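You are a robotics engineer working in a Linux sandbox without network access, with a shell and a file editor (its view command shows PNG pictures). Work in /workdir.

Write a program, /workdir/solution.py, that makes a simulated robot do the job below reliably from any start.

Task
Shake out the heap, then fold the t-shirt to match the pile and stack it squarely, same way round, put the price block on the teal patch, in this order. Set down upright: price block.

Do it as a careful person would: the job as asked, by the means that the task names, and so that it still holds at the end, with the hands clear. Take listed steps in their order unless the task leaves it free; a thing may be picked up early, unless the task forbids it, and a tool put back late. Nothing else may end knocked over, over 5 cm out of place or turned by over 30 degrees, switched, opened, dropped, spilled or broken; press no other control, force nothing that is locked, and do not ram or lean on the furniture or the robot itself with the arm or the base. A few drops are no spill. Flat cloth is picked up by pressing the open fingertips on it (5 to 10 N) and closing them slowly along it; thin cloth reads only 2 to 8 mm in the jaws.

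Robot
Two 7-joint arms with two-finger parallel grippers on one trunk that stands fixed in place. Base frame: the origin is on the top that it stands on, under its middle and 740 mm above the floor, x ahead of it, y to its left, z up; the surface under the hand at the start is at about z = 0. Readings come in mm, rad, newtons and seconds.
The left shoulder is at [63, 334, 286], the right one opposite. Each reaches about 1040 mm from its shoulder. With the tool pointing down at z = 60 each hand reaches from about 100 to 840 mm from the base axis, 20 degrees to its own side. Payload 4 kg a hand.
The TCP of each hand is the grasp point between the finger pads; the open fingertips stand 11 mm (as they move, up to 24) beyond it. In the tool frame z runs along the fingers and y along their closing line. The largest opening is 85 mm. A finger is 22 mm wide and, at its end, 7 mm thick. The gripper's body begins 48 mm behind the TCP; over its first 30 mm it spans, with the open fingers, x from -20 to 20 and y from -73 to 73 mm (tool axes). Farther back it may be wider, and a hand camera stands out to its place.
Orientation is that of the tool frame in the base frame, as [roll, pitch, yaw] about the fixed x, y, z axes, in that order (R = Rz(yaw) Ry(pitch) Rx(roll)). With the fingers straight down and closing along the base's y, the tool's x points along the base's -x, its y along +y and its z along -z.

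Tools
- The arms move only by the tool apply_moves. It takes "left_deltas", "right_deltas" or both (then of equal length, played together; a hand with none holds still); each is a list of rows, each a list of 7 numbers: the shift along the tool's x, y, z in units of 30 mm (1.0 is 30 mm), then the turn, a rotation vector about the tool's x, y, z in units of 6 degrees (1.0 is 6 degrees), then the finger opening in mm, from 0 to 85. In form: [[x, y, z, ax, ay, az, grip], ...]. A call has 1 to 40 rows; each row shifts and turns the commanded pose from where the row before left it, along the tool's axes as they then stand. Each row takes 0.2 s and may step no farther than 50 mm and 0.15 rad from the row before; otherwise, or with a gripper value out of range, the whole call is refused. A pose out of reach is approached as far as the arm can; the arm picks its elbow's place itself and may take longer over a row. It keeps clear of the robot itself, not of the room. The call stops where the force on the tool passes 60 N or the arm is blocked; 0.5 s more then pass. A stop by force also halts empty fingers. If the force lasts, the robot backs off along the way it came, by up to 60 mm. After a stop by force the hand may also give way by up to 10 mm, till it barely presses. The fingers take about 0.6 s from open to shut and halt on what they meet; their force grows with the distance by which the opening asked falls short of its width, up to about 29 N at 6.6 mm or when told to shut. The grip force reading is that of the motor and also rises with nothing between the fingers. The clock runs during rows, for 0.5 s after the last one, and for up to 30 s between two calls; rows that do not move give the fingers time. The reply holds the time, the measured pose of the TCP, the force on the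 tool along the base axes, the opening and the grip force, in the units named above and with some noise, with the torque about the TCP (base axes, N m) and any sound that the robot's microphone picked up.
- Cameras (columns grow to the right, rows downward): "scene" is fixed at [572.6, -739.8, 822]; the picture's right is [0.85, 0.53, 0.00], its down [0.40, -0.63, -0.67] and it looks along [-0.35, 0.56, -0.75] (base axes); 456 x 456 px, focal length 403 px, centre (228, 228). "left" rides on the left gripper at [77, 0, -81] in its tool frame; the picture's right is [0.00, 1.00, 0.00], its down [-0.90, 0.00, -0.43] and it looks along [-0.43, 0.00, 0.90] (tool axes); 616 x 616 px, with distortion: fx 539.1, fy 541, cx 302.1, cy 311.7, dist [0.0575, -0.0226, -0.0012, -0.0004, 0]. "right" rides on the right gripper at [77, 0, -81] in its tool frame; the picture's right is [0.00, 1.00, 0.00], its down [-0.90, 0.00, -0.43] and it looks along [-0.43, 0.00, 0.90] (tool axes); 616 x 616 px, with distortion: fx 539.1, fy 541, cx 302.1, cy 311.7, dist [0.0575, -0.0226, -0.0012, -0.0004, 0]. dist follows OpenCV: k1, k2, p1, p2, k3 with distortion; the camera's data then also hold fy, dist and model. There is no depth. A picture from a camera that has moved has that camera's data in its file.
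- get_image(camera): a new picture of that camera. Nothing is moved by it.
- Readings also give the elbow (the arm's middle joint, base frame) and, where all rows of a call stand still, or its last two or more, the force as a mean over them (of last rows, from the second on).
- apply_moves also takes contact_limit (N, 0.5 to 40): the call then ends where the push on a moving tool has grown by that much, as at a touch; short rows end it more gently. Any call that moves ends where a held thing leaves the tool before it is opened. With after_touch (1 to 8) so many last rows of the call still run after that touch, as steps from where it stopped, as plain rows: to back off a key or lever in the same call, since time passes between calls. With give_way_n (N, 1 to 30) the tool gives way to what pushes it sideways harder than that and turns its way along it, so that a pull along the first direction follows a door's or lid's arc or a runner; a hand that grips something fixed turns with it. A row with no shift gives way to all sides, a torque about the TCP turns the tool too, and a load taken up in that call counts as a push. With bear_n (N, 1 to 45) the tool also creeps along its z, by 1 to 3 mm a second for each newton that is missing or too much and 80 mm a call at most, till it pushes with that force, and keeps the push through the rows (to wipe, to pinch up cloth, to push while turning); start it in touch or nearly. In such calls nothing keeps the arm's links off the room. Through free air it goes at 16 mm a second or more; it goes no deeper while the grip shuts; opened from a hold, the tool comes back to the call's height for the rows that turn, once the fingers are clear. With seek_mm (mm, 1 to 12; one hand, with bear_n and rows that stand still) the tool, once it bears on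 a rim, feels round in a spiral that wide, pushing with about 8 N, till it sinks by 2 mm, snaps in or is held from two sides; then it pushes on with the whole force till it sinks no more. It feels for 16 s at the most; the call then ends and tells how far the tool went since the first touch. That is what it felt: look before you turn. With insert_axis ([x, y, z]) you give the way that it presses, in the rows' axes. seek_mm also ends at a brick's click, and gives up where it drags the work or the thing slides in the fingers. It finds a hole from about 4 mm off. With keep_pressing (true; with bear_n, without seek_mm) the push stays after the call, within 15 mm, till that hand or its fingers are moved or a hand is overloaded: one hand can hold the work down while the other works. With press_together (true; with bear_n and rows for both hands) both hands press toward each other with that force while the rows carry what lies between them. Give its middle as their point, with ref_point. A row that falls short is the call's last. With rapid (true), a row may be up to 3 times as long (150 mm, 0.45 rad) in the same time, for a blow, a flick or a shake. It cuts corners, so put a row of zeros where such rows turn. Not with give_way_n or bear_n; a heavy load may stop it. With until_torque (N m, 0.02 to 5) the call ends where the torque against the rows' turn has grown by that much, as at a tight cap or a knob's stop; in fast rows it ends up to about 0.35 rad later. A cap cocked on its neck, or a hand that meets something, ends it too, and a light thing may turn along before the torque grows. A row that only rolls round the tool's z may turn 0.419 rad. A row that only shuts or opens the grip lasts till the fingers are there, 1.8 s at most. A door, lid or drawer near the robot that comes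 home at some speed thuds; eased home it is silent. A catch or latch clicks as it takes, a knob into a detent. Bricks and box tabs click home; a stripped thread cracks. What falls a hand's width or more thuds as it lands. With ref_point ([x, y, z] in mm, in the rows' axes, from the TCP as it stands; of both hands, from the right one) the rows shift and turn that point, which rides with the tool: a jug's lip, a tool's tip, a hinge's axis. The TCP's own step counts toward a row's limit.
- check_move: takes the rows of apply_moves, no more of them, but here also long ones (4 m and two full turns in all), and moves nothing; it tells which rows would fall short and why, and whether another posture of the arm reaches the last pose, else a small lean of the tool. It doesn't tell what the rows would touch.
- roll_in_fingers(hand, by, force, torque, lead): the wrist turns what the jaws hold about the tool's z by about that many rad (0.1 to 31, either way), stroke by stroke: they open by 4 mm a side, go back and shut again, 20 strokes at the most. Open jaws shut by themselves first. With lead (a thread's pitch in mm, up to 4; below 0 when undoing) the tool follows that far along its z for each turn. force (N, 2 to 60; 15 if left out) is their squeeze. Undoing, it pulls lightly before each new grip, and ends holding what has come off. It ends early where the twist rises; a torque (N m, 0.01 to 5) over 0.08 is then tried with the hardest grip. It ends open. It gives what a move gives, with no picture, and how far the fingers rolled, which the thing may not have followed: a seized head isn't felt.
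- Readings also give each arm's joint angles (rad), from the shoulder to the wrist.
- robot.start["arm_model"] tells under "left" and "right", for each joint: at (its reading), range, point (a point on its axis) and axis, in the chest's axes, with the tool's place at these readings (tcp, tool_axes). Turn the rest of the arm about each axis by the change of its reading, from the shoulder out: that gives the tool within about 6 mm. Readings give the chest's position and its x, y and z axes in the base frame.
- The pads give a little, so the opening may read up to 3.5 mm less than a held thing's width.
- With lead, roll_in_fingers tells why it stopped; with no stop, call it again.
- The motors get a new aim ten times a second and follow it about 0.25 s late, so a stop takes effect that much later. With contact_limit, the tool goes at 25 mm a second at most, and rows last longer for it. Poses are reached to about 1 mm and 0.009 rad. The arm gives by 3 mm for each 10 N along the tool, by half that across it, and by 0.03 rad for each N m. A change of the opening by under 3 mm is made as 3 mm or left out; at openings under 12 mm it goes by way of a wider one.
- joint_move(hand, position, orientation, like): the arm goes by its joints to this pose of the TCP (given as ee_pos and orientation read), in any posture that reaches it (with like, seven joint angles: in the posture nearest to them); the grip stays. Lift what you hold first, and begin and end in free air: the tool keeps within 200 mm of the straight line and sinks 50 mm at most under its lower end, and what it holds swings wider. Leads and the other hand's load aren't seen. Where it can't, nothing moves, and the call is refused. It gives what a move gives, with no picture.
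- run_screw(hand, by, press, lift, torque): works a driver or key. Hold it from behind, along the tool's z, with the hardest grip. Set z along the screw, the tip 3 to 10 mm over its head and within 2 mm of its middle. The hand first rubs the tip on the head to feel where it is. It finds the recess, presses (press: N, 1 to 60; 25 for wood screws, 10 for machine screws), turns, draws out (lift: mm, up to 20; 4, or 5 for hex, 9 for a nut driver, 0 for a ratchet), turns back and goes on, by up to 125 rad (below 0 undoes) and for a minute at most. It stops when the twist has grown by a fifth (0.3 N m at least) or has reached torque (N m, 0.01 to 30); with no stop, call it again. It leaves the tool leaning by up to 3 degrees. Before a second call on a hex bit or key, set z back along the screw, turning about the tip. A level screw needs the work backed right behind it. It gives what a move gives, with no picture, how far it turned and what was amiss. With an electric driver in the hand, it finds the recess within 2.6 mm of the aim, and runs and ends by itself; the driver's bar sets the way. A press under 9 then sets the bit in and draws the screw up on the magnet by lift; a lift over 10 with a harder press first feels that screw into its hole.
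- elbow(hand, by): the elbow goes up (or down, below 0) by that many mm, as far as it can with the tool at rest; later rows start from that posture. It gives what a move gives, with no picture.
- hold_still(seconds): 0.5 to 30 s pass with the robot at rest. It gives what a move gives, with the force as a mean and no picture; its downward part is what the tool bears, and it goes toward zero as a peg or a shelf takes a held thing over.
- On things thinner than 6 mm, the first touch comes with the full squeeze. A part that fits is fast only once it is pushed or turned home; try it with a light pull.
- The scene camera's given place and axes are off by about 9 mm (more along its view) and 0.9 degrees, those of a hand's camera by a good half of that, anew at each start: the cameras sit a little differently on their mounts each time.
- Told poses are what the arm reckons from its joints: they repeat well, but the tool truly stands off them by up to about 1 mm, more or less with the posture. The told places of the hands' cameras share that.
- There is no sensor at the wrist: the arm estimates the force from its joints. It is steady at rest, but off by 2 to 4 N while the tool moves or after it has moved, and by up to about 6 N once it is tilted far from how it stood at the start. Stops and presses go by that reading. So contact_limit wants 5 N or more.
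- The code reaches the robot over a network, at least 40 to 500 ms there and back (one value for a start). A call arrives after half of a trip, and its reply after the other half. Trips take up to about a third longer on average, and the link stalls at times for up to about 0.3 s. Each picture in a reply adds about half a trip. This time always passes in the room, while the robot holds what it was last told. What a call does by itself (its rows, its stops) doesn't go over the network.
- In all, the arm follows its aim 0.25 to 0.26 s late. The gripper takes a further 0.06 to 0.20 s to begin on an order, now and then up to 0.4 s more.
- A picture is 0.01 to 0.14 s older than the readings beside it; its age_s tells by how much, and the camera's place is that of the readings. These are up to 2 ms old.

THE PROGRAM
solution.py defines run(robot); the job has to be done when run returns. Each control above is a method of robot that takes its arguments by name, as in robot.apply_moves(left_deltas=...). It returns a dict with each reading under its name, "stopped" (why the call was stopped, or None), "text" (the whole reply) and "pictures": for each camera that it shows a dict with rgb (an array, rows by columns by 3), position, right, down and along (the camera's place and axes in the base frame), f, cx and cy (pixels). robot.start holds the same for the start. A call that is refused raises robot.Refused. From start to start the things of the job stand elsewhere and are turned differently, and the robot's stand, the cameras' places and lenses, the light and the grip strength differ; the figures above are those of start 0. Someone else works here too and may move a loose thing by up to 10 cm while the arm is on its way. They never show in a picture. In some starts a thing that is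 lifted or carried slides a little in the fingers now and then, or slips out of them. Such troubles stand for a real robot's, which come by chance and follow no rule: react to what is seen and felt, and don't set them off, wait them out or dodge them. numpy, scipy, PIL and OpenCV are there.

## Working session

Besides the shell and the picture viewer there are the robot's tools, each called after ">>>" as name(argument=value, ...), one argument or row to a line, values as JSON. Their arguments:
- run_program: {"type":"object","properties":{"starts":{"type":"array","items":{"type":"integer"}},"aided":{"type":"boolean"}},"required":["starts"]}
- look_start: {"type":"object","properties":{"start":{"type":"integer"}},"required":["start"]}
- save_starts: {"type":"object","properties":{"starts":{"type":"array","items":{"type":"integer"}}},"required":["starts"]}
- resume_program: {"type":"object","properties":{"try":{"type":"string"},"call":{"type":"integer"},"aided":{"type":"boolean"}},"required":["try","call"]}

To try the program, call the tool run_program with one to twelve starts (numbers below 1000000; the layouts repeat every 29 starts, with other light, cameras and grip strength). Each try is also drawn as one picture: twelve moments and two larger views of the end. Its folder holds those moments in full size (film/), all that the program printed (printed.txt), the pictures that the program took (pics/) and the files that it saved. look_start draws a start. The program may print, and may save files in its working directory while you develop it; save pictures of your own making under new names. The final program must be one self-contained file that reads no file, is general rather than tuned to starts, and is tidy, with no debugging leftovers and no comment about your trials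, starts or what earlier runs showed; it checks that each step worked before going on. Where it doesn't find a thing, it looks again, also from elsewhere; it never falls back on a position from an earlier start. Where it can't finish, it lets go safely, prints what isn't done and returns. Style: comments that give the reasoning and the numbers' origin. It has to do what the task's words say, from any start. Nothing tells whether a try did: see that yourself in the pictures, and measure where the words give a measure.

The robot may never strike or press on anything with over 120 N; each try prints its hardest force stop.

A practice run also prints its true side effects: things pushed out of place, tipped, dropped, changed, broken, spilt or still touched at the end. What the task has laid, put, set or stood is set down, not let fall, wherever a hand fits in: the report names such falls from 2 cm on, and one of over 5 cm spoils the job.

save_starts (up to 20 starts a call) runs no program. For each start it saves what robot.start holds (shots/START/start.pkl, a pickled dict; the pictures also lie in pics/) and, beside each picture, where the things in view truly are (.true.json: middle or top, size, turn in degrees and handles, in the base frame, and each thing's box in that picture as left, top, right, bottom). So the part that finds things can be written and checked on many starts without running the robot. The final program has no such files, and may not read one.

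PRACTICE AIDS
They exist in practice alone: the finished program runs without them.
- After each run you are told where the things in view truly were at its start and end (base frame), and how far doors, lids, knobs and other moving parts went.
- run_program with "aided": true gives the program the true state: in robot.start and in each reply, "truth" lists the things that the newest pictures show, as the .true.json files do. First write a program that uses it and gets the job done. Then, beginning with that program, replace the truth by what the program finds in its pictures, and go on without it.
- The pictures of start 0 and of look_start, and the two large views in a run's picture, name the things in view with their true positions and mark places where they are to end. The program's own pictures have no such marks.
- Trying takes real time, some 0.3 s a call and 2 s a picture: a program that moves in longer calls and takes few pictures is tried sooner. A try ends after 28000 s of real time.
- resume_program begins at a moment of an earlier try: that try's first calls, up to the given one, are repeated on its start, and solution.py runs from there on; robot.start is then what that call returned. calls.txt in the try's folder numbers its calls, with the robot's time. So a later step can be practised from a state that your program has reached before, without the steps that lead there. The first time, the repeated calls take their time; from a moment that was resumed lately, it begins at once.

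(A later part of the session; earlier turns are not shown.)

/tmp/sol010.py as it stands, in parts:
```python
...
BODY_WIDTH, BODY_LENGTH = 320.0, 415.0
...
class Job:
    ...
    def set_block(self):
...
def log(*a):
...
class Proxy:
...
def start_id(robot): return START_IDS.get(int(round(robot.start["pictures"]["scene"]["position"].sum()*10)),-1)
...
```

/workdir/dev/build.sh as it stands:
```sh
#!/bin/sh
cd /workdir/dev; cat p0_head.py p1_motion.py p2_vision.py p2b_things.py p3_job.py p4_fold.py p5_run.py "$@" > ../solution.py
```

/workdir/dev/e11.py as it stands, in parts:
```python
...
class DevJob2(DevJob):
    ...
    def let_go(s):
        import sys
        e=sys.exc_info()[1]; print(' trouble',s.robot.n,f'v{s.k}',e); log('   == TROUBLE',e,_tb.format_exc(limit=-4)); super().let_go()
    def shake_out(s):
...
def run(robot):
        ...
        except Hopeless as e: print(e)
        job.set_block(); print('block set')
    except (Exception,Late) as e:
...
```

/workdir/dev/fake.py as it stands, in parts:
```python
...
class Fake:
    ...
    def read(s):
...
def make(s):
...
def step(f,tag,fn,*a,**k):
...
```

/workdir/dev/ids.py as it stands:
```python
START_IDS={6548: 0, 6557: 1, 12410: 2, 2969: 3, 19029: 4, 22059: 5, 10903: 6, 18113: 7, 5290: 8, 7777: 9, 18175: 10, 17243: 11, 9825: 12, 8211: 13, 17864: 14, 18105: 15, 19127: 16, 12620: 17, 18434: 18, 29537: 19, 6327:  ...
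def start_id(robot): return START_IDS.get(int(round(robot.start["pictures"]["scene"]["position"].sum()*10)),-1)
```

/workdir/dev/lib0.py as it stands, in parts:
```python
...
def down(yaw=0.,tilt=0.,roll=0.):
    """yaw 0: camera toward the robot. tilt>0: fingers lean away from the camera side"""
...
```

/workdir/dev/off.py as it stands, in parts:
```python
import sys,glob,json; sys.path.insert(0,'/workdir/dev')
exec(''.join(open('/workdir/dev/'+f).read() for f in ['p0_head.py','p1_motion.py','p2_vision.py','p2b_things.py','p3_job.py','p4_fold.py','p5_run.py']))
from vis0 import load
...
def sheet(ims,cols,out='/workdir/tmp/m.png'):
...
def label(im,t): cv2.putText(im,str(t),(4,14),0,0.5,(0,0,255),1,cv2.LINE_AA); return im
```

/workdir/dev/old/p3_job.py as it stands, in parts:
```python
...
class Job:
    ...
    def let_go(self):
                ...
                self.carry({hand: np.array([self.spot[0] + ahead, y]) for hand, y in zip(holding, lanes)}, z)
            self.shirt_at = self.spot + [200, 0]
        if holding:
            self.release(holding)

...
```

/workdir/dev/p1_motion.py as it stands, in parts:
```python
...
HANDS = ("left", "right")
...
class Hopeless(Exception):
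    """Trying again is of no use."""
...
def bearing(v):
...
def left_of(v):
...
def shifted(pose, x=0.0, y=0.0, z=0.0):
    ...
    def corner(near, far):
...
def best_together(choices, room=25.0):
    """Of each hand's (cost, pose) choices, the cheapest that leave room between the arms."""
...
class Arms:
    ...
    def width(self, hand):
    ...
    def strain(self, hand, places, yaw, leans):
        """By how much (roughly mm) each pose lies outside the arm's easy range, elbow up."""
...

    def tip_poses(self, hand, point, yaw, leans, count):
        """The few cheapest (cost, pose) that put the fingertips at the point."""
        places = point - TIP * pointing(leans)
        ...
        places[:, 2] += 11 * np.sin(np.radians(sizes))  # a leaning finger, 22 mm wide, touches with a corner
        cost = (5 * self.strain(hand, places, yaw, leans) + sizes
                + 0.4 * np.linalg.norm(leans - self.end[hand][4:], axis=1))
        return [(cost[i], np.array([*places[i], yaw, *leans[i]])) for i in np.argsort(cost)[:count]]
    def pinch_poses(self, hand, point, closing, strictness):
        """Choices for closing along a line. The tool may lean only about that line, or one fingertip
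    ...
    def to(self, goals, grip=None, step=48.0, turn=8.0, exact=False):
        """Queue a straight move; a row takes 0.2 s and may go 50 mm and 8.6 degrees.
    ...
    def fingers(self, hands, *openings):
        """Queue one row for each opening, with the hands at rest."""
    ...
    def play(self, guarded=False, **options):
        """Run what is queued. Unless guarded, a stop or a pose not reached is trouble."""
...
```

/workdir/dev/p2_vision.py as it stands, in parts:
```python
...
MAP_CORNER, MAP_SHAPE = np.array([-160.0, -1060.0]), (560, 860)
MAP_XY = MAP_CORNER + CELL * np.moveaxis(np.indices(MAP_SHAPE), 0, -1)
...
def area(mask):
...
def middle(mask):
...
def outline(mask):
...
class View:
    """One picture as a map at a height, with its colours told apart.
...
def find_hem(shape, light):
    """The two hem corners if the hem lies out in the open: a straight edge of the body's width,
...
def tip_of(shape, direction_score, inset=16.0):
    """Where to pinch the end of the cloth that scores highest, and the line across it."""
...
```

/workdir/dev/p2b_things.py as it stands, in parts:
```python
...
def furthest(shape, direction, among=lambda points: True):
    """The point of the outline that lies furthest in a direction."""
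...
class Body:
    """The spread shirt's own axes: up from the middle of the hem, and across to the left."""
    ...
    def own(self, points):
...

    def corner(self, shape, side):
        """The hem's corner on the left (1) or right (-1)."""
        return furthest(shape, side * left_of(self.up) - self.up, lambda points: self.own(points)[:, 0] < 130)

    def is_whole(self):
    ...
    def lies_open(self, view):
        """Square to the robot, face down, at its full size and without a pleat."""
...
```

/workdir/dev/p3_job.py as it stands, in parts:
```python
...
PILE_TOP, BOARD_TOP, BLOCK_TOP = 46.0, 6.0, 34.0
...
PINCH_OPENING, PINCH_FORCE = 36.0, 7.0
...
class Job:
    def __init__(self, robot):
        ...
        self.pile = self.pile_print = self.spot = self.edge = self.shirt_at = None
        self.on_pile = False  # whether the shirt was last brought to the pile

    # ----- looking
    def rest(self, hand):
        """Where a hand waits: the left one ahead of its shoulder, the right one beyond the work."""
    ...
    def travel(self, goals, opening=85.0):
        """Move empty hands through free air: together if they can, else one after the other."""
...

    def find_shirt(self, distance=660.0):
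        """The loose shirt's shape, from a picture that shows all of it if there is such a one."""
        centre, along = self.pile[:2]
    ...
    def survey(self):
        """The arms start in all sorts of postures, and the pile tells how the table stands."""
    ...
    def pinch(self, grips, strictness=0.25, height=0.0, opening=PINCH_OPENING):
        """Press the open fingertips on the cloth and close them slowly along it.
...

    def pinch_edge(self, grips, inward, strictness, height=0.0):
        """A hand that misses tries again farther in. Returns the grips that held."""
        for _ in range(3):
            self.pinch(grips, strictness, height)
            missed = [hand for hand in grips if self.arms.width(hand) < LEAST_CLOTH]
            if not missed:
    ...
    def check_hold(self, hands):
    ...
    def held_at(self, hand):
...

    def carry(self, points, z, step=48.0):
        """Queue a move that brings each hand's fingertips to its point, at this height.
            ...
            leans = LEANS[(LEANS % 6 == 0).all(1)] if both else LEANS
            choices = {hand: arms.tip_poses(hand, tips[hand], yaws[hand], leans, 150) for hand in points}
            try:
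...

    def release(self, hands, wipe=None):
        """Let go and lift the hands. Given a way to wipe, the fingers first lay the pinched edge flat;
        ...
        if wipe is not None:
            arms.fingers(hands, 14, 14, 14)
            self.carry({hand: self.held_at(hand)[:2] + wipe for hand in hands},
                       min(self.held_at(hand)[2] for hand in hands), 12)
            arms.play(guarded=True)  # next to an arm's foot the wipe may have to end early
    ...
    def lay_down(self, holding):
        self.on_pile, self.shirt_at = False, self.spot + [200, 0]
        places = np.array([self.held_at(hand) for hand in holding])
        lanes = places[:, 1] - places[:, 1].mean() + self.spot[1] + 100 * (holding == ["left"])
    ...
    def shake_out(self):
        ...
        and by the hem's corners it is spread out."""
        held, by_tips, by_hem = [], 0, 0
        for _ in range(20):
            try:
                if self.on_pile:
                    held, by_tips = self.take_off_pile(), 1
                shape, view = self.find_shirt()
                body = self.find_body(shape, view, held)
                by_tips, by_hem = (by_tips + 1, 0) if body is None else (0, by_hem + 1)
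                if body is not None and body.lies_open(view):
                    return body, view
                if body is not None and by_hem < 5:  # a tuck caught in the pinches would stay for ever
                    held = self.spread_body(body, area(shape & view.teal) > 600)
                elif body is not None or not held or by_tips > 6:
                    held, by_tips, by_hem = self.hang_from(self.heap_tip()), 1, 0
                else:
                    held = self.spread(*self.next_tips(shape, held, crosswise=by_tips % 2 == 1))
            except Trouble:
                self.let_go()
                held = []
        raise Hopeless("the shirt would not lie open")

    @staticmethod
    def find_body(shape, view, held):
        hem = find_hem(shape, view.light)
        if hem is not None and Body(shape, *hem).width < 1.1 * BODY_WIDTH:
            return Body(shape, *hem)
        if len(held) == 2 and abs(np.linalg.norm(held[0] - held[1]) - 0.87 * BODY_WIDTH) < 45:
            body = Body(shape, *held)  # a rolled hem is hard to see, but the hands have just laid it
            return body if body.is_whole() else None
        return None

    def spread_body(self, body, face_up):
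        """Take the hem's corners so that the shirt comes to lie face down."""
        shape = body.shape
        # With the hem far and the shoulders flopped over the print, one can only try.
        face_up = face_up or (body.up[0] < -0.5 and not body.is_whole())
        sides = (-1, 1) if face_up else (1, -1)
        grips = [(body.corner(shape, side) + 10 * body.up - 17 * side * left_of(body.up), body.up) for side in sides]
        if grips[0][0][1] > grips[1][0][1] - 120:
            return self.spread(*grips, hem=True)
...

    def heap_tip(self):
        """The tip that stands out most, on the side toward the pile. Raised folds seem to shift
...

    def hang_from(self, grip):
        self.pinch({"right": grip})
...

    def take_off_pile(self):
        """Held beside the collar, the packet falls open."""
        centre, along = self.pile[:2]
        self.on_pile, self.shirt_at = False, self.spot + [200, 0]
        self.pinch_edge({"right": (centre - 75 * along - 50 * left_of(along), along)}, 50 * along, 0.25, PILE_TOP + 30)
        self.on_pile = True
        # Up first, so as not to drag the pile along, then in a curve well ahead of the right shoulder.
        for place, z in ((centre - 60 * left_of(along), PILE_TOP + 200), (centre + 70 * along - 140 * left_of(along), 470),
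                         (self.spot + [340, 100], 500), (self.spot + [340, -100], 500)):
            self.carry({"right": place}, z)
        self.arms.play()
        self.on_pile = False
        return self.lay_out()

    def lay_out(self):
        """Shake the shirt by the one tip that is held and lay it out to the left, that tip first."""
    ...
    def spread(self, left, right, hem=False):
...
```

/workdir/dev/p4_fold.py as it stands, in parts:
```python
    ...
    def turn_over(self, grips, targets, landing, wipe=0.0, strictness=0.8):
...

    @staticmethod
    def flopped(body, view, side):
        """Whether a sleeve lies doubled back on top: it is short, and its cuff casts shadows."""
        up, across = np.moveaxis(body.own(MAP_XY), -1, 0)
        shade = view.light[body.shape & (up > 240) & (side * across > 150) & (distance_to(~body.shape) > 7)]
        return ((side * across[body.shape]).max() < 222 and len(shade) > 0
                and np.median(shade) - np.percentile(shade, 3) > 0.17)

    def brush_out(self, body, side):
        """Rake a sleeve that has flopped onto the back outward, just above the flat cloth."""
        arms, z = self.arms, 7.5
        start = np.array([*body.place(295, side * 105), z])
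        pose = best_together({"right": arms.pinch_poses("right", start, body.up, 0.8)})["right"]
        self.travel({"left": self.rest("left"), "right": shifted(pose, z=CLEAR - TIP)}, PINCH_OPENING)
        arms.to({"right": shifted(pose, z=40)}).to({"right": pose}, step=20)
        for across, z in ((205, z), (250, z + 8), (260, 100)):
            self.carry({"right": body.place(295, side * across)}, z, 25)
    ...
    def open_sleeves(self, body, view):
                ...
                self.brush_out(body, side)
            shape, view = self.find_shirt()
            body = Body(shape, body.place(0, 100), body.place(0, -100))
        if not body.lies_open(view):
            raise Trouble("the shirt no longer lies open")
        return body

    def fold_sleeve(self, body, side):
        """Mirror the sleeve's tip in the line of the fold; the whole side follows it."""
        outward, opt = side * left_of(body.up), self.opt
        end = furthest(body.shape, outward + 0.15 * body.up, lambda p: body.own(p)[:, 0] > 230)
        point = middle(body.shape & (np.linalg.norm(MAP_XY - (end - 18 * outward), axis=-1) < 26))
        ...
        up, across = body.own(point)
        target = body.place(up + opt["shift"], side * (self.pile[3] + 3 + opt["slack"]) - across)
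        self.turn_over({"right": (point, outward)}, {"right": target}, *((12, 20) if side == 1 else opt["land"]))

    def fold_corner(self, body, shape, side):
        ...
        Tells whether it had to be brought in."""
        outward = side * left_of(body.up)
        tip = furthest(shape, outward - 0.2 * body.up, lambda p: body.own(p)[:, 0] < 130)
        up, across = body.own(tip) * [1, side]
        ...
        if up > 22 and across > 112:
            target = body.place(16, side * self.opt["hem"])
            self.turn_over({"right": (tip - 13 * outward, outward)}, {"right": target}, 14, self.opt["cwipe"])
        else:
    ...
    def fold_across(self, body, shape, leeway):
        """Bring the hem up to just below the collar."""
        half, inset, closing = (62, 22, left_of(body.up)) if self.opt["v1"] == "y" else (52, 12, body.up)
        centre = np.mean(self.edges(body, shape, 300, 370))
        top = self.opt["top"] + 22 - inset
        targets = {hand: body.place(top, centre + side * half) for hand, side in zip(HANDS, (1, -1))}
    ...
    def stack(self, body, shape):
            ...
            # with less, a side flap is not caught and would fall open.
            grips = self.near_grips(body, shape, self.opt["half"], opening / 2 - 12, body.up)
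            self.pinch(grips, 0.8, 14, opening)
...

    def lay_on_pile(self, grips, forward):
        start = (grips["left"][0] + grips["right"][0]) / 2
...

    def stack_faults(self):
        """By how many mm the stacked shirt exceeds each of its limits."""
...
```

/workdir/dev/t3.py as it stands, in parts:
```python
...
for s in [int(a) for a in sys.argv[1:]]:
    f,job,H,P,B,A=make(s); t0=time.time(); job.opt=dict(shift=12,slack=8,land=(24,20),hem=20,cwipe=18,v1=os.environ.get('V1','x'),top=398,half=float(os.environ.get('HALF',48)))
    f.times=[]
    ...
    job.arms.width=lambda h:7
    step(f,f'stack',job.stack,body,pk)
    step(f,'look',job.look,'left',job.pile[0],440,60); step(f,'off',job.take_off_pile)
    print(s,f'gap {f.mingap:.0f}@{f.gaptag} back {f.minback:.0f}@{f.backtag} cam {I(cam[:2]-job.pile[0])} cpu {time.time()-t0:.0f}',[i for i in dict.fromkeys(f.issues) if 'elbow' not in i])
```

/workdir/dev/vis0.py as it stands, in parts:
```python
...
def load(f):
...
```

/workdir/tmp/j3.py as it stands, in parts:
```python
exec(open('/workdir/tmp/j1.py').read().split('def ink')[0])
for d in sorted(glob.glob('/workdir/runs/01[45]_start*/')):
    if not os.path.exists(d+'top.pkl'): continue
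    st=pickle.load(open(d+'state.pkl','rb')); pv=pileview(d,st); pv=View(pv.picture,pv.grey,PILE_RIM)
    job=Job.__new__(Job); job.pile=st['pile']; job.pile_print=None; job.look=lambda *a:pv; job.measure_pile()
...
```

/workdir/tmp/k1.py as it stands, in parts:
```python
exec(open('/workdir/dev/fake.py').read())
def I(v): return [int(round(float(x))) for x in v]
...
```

```bash
cd /workdir/dev; for f in p1_motion p2b_things p3_job p4_fold; do cp $f.py old/${f}_016.py; done
python3 - <<'E'
import re
def sub(f,a,b):
    s=open(f).read(); assert s.count(a)==1,(f,a,s.count(a)); open(f,'w').write(s.replace(a,b))
# ---- favoured lean
sub('p1_motion.py','''    def tip_poses(self, hand, point, yaw, leans, count):
        """The few cheapest (cost, pose) that put the fingertips at the point."""''','''    def tip_poses(self, hand, point, yaw, leans, count, favoured=0.0):
        """The few cheapest (cost, pose) that put the fingertips at the point."""''')
sub('p1_motion.py','''        cost = (5 * self.strain(hand, places, yaw, leans) + sizes
''','''        cost = (5 * self.strain(hand, places, yaw, leans) + np.linalg.norm(leans - favoured, axis=1)
''')
sub('p3_job.py','def carry(self, points, z, step=48.0):','def carry(self, points, z, step=48.0, lean=0.0):')
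sub('p3_job.py','yaws[hand], leans, 150) for','yaws[hand], leans, 150, lean) for')
sub('p3_job.py','''    def release(self, hands, wipe=None):''','''    def release(self, hands, wipe=None, loose=14, lean=0.0):''')
sub('p3_job.py','''            arms.fingers(hands, 14, 14, 14)
            self.carry({hand: self.held_at(hand)[:2] + wipe for hand in hands},
                       min(self.held_at(hand)[2] for hand in hands), 12)''','''            arms.fingers(hands, loose, loose, loose)
            self.carry({hand: self.held_at(hand)[:2] + wipe for hand in hands},
                       min(self.held_at(hand)[2] for hand in hands), 12, lean)''')
sub('p3_job.py','''        self.on_pile = False  # whether the shirt was last brought to the pile
''','''        self.been_on_pile = False
        self.rounds = iter(range(50))  # of shaking out, for all attempts together
''')
sub('p3_job.py','''        self.on_pile, self.shirt_at = False, self.spot + [200, 0]
        places =''','''        self.shirt_at = self.spot + [200, 0]
        places =''')
s=open('p3_job.py').read()
a=s.index('        held, by_tips, by_hem = [], 0, 0'); b=s.index('    def heap_tip(self):')
s=s[:a]+'''        held, by_tips, by_hem = [], 0, 0
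        for _ in self.rounds:
            try:
                shape, view = self.find_shirt()
                if shape is None:
                    held, by_tips, by_hem = self.take_off_pile(), 1, 0
                    continue
                body = self.find_body(shape, view, held, by_hem > 0)
                by_tips, by_hem = (by_tips + 1, 0) if body is None else (0, by_hem + 1)
                if body is None and held and by_tips < 7:
                    held = self.spread(*self.next_tips(shape, held, by_tips))
                elif body is None:
                    held, by_tips = self.hang_from(self.heap_tip()), 1
                elif body.lies_open(view):
                    return body, view
                else:
                    # A tuck that gets caught in the pinches stays, so the hem is only taken twice running.
                    left, right = body.hem_grips(view)
                    if by_hem < 3 and left[0][1] > right[0][1] - 120:  # else the arms would cross
                        held = self.spread(left, right, hem=True)
                    else:
                        held, by_tips, by_hem = self.hang_from(body.left_sleeve(view)), 1, 0
            except Trouble:
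                self.let_go()
                held = []
        raise Hopeless("the shirt would not lie open")

    @staticmethod
    def find_body(shape, view, held, by_hem):
        hem = find_hem(shape, view.light)
        if hem is not None and Body(shape, *hem).width < 1.1 * BODY_WIDTH:
            return Body(shape, *hem)
        # A rolled hem is hard to see, but the hands may just have laid it.
        if len(held) == 2 and (by_hem or abs(np.linalg.norm(held[0] - held[1]) - 0.87 * BODY_WIDTH) < 45):
            body = Body(shape, *held)
            return body if body.is_whole() else None
        return None

'''+s[b:]
a=s.index('    @staticmethod\n    def next_tips'); b=s.index('    def hang_from(')
s=s[:a]+'''    @staticmethod
    def next_tips(shape, held, by_tips):
        """The grips for the left and the right hand, given the one or two points last held."""
        left = tip_of(shape, lambda p: p[:, 1] - 0.5 * np.abs(p[:, 0] - held[0][0]))
        if len(held) == 1:
            return left, tip_of(shape, lambda p: np.linalg.norm(p - held[0], axis=1))
        right = tip_of(shape, lambda p: -p[:, 1] - 0.5 * np.abs(p[:, 0] - held[1][0]))
        x, y = (held[0] + held[1]) / 2
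        far_left, far_right = (tip_of(shape, lambda p: p[:, 0] + side * 0.6 * p[:, 1]) for side in (1, -1))
        if by_tips > 3 and min(far_left[0][0], far_right[0][0]) > x + 180 and far_left[0][1] - far_right[0][1] > 190:
            return far_left, far_right
        # The far tip goes with the held tip across from it; once with the other, to break a cycle.
        far = tip_of(shape, lambda p: p[:, 0] + 0.35 * np.abs(p[:, 1] - y))
        return (left, far) if (far[0][1] < y) == (by_tips != 5) else (far, right)

'''+s[b:]
a=s.index('    def take_off_pile('); b=s.index('    def lay_out(')
s=s[:a]+'''    def take_off_pile(self):
        """Held by the front of its collar, the packet falls open. The fingers stay within the pile's
        outline, so that they cannot catch the shirt below."""
        centre, along = self.pile[:2]
        grip = centre - 72 * along + 30 * left_of(along), along
        self.pinch_edge({"right": grip}, 25 * along, 0.8, PILE_TOP + 12, 60)
        # Up first, so as not to drag the pile along, then in a curve well ahead of the right shoulder.
        for place, z in ((centre, PILE_TOP + 200), (centre + 70 * along - 100 * left_of(along), 500),
                         (self.spot + [340, 100], 520), (self.spot + [340, -100], 520)):
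            self.carry({"right": place}, z)
        self.arms.play()
        self.check_hold(["right"])
        return self.lay_out()

'''+s[b:]
open('p3_job.py','w').write(s)
sub('p3_job.py','def pinch_edge(self, grips, inward, strictness, height=0.0):','def pinch_edge(self, grips, inward, strictness, height=0.0, opening=PINCH_OPENING):')
sub('p3_job.py','self.pinch(grips, strictness, height)\n','self.pinch(grips, strictness, height, opening)\n')
sub('p3_job.py','''    def find_shirt(self, distance=660.0):
        """The loose shirt's shape, from a picture that shows all of it if there is such a one."""''','''    def find_shirt(self, distance=660.0):
        """The loose shirt's shape, from a picture that shows all of it if there is such a one."""''')
sub('p3_job.py','''                shape, view = self.find_shirt()
                if shape is None:
                    held, by_tips, by_hem = self.take_off_pile(), 1, 0
                    continue
''','''                try:
                    shape, view = self.find_shirt()
                except Trouble:
                    if not self.been_on_pile:
                        raise
                    held, by_tips, by_hem = self.take_off_pile(), 1, 0
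                    continue
''')
sub('p2b_things.py','''    def corner(self, shape, side):
        """The hem's corner on the left (1) or right (-1)."""
        return furthest(shape, side * left_of(self.up) - self.up, lambda points: self.own(points)[:, 0] < 130)
''','''    def wearers_left(self, view):
        """1 if the shirt lies face down, else -1. With the hem far and the shoulders flopped over
        the print, one can only try the way that keeps the arms uncrossed."""
        face_up = area(self.shape & view.teal) > 600 or (self.up[0] < -0.5 and not self.is_whole())
        return -1 if face_up else 1

    def hem_grips(self, view):
        """The hem's corners for the left and the right hand, so that the shirt comes to lie face down."""
        left = self.wearers_left(view) * left_of(self.up)
        return [(furthest(self.shape, outward - self.up, lambda points: self.own(points)[:, 0] < 130)
                 + 10 * self.up - 17 * outward, self.up) for outward in (left, -left)]

    def left_sleeve(self, view):
        """Shaken out afresh from this tip, the shirt ends face down."""
        return tip_of(self.shape, lambda points: points @ (self.wearers_left(view) * left_of(self.up) + 0.6 * self.up))
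''')
# ---- fold parameters
sub('p4_fold.py','''        outward, opt = side * left_of(body.up), self.opt
''','''        outward = side * left_of(body.up)
''')
sub('p4_fold.py','''        target = body.place(up + opt["shift"], side * (self.pile[3] + 3 + opt["slack"]) - across)
        self.turn_over({"right": (point, outward)}, {"right": target}, *((12, 20) if side == 1 else opt["land"]))''','''        # The turn takes up some cloth, less for the second sleeve, which lands on the first. Drawn
        # 20 mm toward the collar, a sleeve also pulls the side seam in at the waist.
        target = body.place(up + 20, side * (self.pile[3] + 12 + 3 * side) - across)
        self.turn_over({"right": (point, outward)}, {"right": target}, 12 if side == 1 else 24, 20)''')
sub('p4_fold.py','side * self.opt["hem"])','side * 26)')
sub('p4_fold.py','14, self.opt["cwipe"])','14, self.opt["cwipe"])')
sub('p4_fold.py','''        half, inset, closing = (62, 22, left_of(body.up)) if self.opt["v1"] == "y" else (52, 12, body.up)
''','''        half, inset, closing = 52, 12, body.up
''')
sub('p4_fold.py','top = self.opt["top"] + 22 - inset','top = self.opt["top"]')
sub('p4_fold.py','self.opt["half"], opening','48, opening')
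s=open('p4_fold.py').read()
a=s.index('    def lay_on_pile('); b=s.index('    def stack_faults(')
s=s[:a]+'''    def lay_on_pile(self, grips, forward, lying=1):
        start = (grips["left"][0] + grips["right"][0]) / 2
        half = np.linalg.norm(grips["left"][0] - start)
        centre, along, length, _ = self.pile
        hanging, z = 220, self.held_at("left")[2]
        lean, loose, wipe, low, short = self.opt["lay"]

        def line(place, forward):
            return {hand: place + side * half * left_of(forward) for hand, side in zip(HANDS, (1, -1))}

        high = PILE_TOP + hanging + 45
        last = centre + (length / 2 - short) * along
        first = last - (hanging + 10) * along
        self.been_on_pile = True
        self.carry(line(start + lying * 0.4 * hanging * forward, forward), z + 0.65 * hanging, 32)
        self.carry(line(start + lying * 0.7 * hanging * forward, forward), high, 32)
        self.carry(line(first, along), high)
        self.arms.fingers(HANDS, 0, 0, 0, 0, 0).play()  # a second for the swinging to die down
        self.check_hold(HANDS)
        for back, z, part in ((hanging + 10, hanging + 12, 0), (110, 115, 0.5), (20, low + 14, 1), (0, low, 1)):
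            self.carry(line(last - back * along, along), PILE_TOP + z, 25, -part * lean * along)
        self.release(HANDS, wipe * along, loose, -lean * along)

'''+s[b:]
open('p4_fold.py','w').write(s)
E
cat > e12.py <<'E'


STARTS=[0,1,2,3,4,5,7,8,10,14,21,24]
LAY=[(0,14,28,18,28),(0,30,50,22,25),(42,24,35,18,22),(24,18,35,20,24)]
class DevJob2(DevJob):
    n=0; m=0
    def shake(s,hands): Job.shake(s,hands)
    def let_go(s):
        import sys
        e=sys.exc_info()[1]; print(' trouble',s.robot.n,f'v{s.k}',e); log('   == TROUBLE',e,_tb.format_exc(limit=-4)); super().let_go()
    def shake_out(s):
        if s.n>=2: raise Hopeless('enough')
        b,v=super().shake_out(); s.opt=dict(lay=LAY[(s.i+2*s.n)%4],cwipe=(12,0)[(s.i//2+s.n)%2],top=(388,372)[(s.i//3+s.n)%2]); s.n+=1
        print('open',f'v{s.k}',int(_time.time()-_T0),I([b.width,b.length]),*s.opt.values()); return b,v
    def fold_across(s,body,shape,leeway):
        log(' strip',f'v{s.k}',[I(s.edges(body,shape,u,u+40)) for u in (20,110,200,330)])
        return super().fold_across(body,shape,leeway)
    def look_at_pile(s,height):
        s.seen=super().look_at_pile(height); return s.seen
    def measure(s,tag):
        f=Job.stack_faults(s); shape,v=s.seen; s.m+=1
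        cv2.imwrite(f'top{s.m}.png',crop(v,s.pile[0],170,scale=2.5)); _pk.dump((v.picture,v.grey,s.pile,s.pile_print,s.robot.truth),open(f'top{s.m}.pkl','wb'))
        print(f' top{s.m}',tag,I(f.values()),'z',[t['top_z'] for t in s.robot.truth if 'neck' in t]); s.scene(f'top{s.m}')
        return f
    def fold_at(s):
        centre,along=s.pile[:2]; p=outline(s.seen[0])-centre
        return float(np.median((p@along)[(p@along>50)&(np.abs(p@left_of(along))<60)]))
    def over(s,ahead,z):
        centre,along=s.pile[:2]; a=s.arms
        pose=best_together({'left':a.pinch_poses('left',np.array([*(centre+ahead*along),PILE_TOP+z]),left_of(along),0.8)})['left']
        s.travel({'right':s.rest('right'),'left':shifted(pose,z=70)},85); return pose
    def iron(s):
        centre,along=s.pile[:2]; a=s.arms; f=s.fold_at(); z=26-13   # open tips stand 13 less out
        pose=s.over(f-100,z); a.to({'left':pose},step=20)
        a.to({'left':pose+np.r_[115*along,0,0,0,0]},step=14); a.to({'left':shifted(a.end['left'],z=70)},step=25).play()
    def pat(s):
        a=s.arms; pose=s.over(s.fold_at()-28,14-13); a.to({'left':shifted(pose,z=40)}).to({'left':pose},step=8); a.fingers(['left'],85,85)
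        a.to({'left':shifted(pose,z=70)},step=25).play()
    def relay(s):
        centre,along=s.pile[:2]; f=s.fold_at()
        grips={h:(centre+(f-22)*along+side*48*left_of(along),along) for h,side in zip(HANDS,(1,-1))}
        s.pinch(grips,0.8,PILE_TOP+18,60); w=[s.arms.width(h) for h in HANDS]
        s.opt['lay']=LAY[(s.i+1+s.i//4)%4]; print('  relay',w,s.opt['lay'])
        if min(w)<4: s.release(HANDS); return
        s.lay_on_pile(grips,along,-1)
    def stack_faults(s):
        f=s.measure('laid')
        for op in ((s.iron,s.pat) if s.i//4%2==s.n%2 else (s.pat,s.iron)):
            op(); f=s.measure(op.__name__)
        if s.n<2:
            s.relay(); f=s.measure('relaid'); f['forced']=100
        return f
def run(robot):
    r=Proxy(robot); job=DevJob2(r); job.limit=7500
    job.i=STARTS.index(start_id(robot))
    try:
        job.survey(); _pk.dump(job.state(),open('state.pkl','wb'))
        log('   == pile',I(job.pile[0]),round(bearing(job.pile[1]),1),I(job.pile[2:]),'spot',I(job.spot),'edge',job.edge)
        try: job.fold_and_stack()
        except Hopeless as e: print(e)
        job.set_block(); print('block set')
    except (Exception,Late) as e:
        print('ended',r.n,repr(e)); log(_tb.format_exc())
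E
python3 - <<'E'
s=open('t3.py').read()
s=s.replace("job.opt=dict(shift=12,slack=8,land=(24,20),hem=20,cwipe=18,v1=os.environ.get('V1','x'),top=398,half=float(os.environ.get('HALF',48)))","job.opt=dict(cwipe=12,top=388,lay=[(0,14,28,18,28),(0,30,50,22,25),(42,24,35,18,22),(24,18,35,20,24)][int(os.environ.get('LAY',2))])")
s=s.replace("""    step(f,f'stack',job.stack,body,pk)
""","""    rel=job.release
    def release(h,*a,**k):
        if len(a)>1: f.leans=[I(job.arms.end[x][3:]) for x in h]
        rel(h,*a,**k)
    job.release=release; f.leans=None
    step(f,f'stack',job.stack,body,pk)
""").replace("cam {I(cam[:2]-job.pile[0])}","leans {f.leans}")
open('t3.py','w').write(s)
E
cd /workdir; (python3 dev/t3.py 0 1 2 3 4 5 > tmp/a.txt &  python3 dev/t3.py 7 8 10 14 21 24 > tmp/b.txt; wait); cat tmp/a.txt tmp/b.txt
```

```text
0 gap 21@stack back 6@off leans [[262, -42, -6], [94, -42, 6]] cpu 6 []
1 gap 23@across back 7@stack leans [[259, -42, 0], [91, -36, 12]] cpu 6 []
2 gap 24@stack back 5@off leans [[90, -36, -6], [90, -36, 36]] cpu 5 []
3 gap 26@stack back 7@sides leans [[264, -30, -6], [96, -42, 0]] cpu 5 []
4 gap 21@stack back 10@stack leans [[255, -36, -6], [87, -42, 6]] cpu 5 []
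5 gap 25@across back 5@off leans [[265, -42, -6], [97, -36, 6]] cpu 5 []
7 gap 25@across back 11@off leans [[255, -42, 0], [87, -30, 6]] cpu 6 []
8 gap 24@stack back 7@across leans [[262, -42, -6], [94, -36, 6]] cpu 5 []
10 gap 24@stack back -19@off leans [[290, -24, -36], [143, -18, -18]] cpu 6 []
14 gap 23@across back 7@stack leans [[259, -36, -6], [91, -42, 6]] cpu 6 []
21 gap 13@stack back 7@stack leans [[258, -42, 0], [90, -36, 12]] cpu 5 []
24 gap 26@stack back 10@across leans [[257, -42, 0], [89, -30, 12]] cpu 5 ['off:TROUBLE the arms would meet']
```

```bash
cd /workdir; python3 - <<'E'
f='dev/p3_job.py'; s=open(f).read()
a='''((centre, PILE_TOP + 200), (centre + 70 * along - 100 * left_of(along), 500),
                         (self.spot + [340, 100], 520), (self.spot + [340, -100], 520))'''
b='''((centre - 40 * left_of(along), PILE_TOP + 200), (centre + 70 * along - 140 * left_of(along), 490),
                         (self.spot + [340, 100], 520), (self.spot + [340, -100], 520))'''
assert a in s; open(f,'w').write(s.replace(a,b))
E
(python3 dev/t3.py $(seq 0 14) > tmp/a.txt &  python3 dev/t3.py $(seq 15 28) > tmp/b.txt; wait); cat tmp/a.txt tmp/b.txt | sed 's/cpu [0-9]* //'
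```

```text
0 gap 21@stack back 6@off leans [[262, -42, -6], [94, -42, 6]] []
1 gap 23@across back 7@off leans [[259, -42, 0], [91, -36, 12]] []
2 gap 24@stack back 5@off leans [[90, -36, -6], [90, -36, 36]] []
3 gap 26@stack back 7@sides leans [[264, -30, -6], [96, -42, 0]] []
4 gap 21@stack back 10@stack leans [[255, -36, -6], [87, -42, 6]] []
5 gap 25@across back 5@off leans [[265, -42, -6], [97, -36, 6]] []
6 gap 21@stack back 8@stack leans [[258, -36, -6], [90, -42, 6]] []
7 gap 25@across back 11@off leans [[255, -42, 0], [87, -30, 6]] []
8 gap 24@stack back 7@across leans [[262, -42, -6], [94, -36, 6]] []
9 gap 22@across back 3@off leans [[260, -42, 0], [92, -36, 12]] []
10 gap 24@stack back -19@off leans [[290, -24, -36], [143, -18, -18]] []
11 gap 21@stack back 5@stack leans [[260, -42, 0], [92, -36, 12]] []
12 gap 24@stack back 6@off leans [[85, -42, 0], [85, -30, 42]] []
13 gap 21@across back 5@across leans [[262, -30, -6], [94, -42, 0]] []
14 gap 23@across back 7@stack leans [[259, -36, -6], [91, -42, 6]] []
15 gap 21@stack back 10@stack leans [[258, -36, -6], [90, -42, 6]] []
16 gap 25@across back 7@across leans [[261, -42, 0], [93, -36, 12]] []
17 gap 21@stack back 5@stack leans [[260, -42, 0], [92, -36, 12]] []
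18 gap 22@across back 1@off leans [[262, -42, -6], [94, -36, 6]] []
19 gap 21@stack back 6@off leans [[261, -42, -6], [93, -36, 6]] []
20 gap 13@stack back 7@stack leans [[259, -36, -6], [91, -42, 6]] []
21 gap 13@stack back 7@stack leans [[258, -42, 0], [90, -36, 12]] []
22 gap 25@stack back 5@off leans [[263, -42, -6], [95, -42, 6]] []
23 gap 21@stack back 6@stack leans [[261, -36, -12], [93, -42, 0]] []
24 gap 26@stack back 10@across leans [[257, -42, 0], [89, -30, 12]] []
25 gap 25@across back 5@stack leans [[263, -42, -6], [95, -42, 6]] []
26 gap 22@stack back 6@off leans [[90, -36, -12], [90, -42, 30]] []
27 gap 26@stack back 8@stack leans [[256, -42, 0], [88, -30, 6]] []
28 gap 25@across back 11@off leans [[256, -42, 0], [88, -30, 6]] []
```

```bash
cd /workdir; python3 - <<'E'
exec(open('/workdir/dev/fake.py').read())
import pickle
ims=[]
for s,k,bt in ((12,5,0),(12,6,0),(12,8,0),(0,15,0),(0,16,0),(7,19,0),(7,13,4),(0,13,4),(8,14,4),(2,13,4),(2,15,4),(2,16,0)):
    t=pickle.load(open(f'runs/016_start{s}/v{k:02d}.pkl','rb')); v=View(t[0],t[1]); sh=np.unpackbits(t[2])[:MAP_SHAPE[0]*MAP_SHAPE[1]].reshape(MAP_SHAPE)>0
    S=pickle.load(open(f'runs/016_start{s}/state.pkl','rb'))['spot']
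    held=[S+[26,125 if not bt else 190],S+[26,-125 if not bt else -190]]
    b=Job.find_body(sh,v,held,not bt); m=[]
    if b is not None:
        l,r=b.hem_grips(v); m=[(l[0],(0,0,255)),(r[0],(0,255,0)),(b.left_sleeve(v)[0],(255,0,0))]
    else:
        l,r=Job.next_tips(sh,held,bt); m=[(l[0],(0,0,255)),(r[0],(0,255,0))]
    ims.append(label(crop(v,middle(sh),330,m,scale=0.9),f'{s}/{k} {b and round(b.width)}'))
sheet(ims,6)
exec(open('dev/tail_log.py').read()); exec(open('dev/tail_dev.py').read()); exec(open('dev/e12.py').read())
import os; os.chdir('/workdir/tmp')
for s in STARTS:
    f,job,H,P,B,A=make(s); job.__class__=DevJob2; job.i=STARTS.index(s); job.opt={}; job.spot=np.array([200,P['centre'][1]-388]); job.fold_at=lambda:112.; job.arms.width=lambda h:7
    step(f,'look',job.look,'left',job.pile[0],490,60); step(f,'iron',job.iron); step(f,'look',job.look,'left',job.pile[0],490,60); step(f,'pat',job.pat); step(f,'look',job.look,'left',job.pile[0],490,60); step(f,'relay',job.relay)
    print(s,round(f.mingap),[i for i in dict.fromkeys(f.issues) if 'elbow' not in i])
E
```

```text
  relay [7, 7] (0, 30, 50, 22, 25)
0 26 []
  relay [7, 7] (42, 24, 35, 18, 22)
1 26 []
  relay [7, 7] (24, 18, 35, 20, 24)
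2 26 []
  relay [7, 7] (0, 14, 28, 18, 28)
3 25 []
  relay [7, 7] (42, 24, 35, 18, 22)
4 26 []
  relay [7, 7] (24, 18, 35, 20, 24)
5 25 []
  relay [7, 7] (0, 14, 28, 18, 28)
7 27 []
  relay [7, 7] (0, 30, 50, 22, 25)
8 26 []
  relay [7, 7] (24, 18, 35, 20, 24)
10 25 []
  relay [7, 7] (0, 14, 28, 18, 28)
14 25 []
  relay [7, 7] (0, 30, 50, 22, 25)
21 25 []
  relay [7, 7] (42, 24, 35, 18, 22)
24 27 []
```

View /workdir/tmp/m.png

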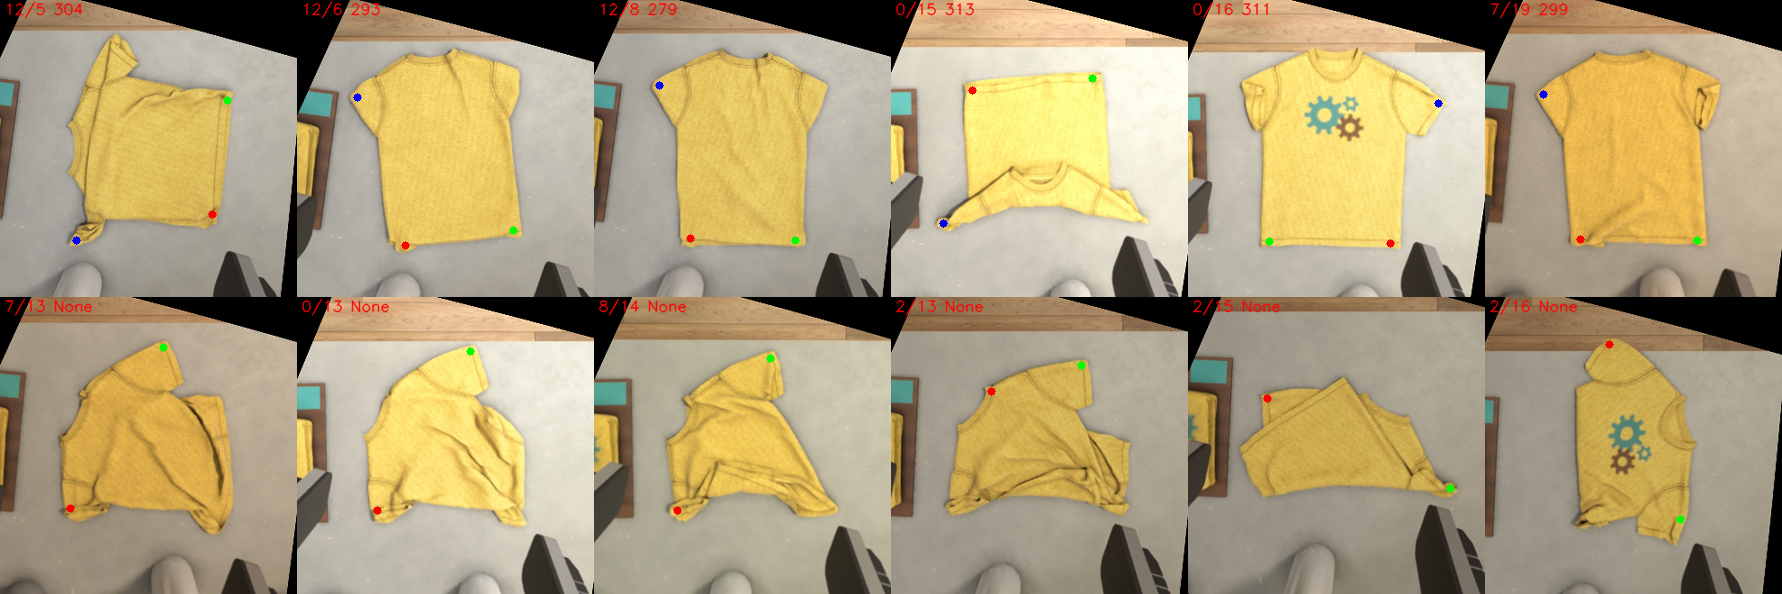

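```bash
cd /workdir; python3 - <<'E'
f='dev/p3_job.py'; s=open(f).read()
for a,b in (("far_left[0][1] - far_right[0][1] > 190","far_left[0][1] - far_right[0][1] > 240"),
 ("self.next_tips(shape, held, by_tips))","self.next_tips(shape & (MAP_XY[..., 0] < self.edge), held, by_tips))")):
    assert s.count(a)==1; s=s.replace(a,b)
open(f,'w').write(s)
E
sh dev/build.sh tail_log.py ids.py tail_dev.py e12.py; python3 -c "import solution"
```

```text
(no output)
```

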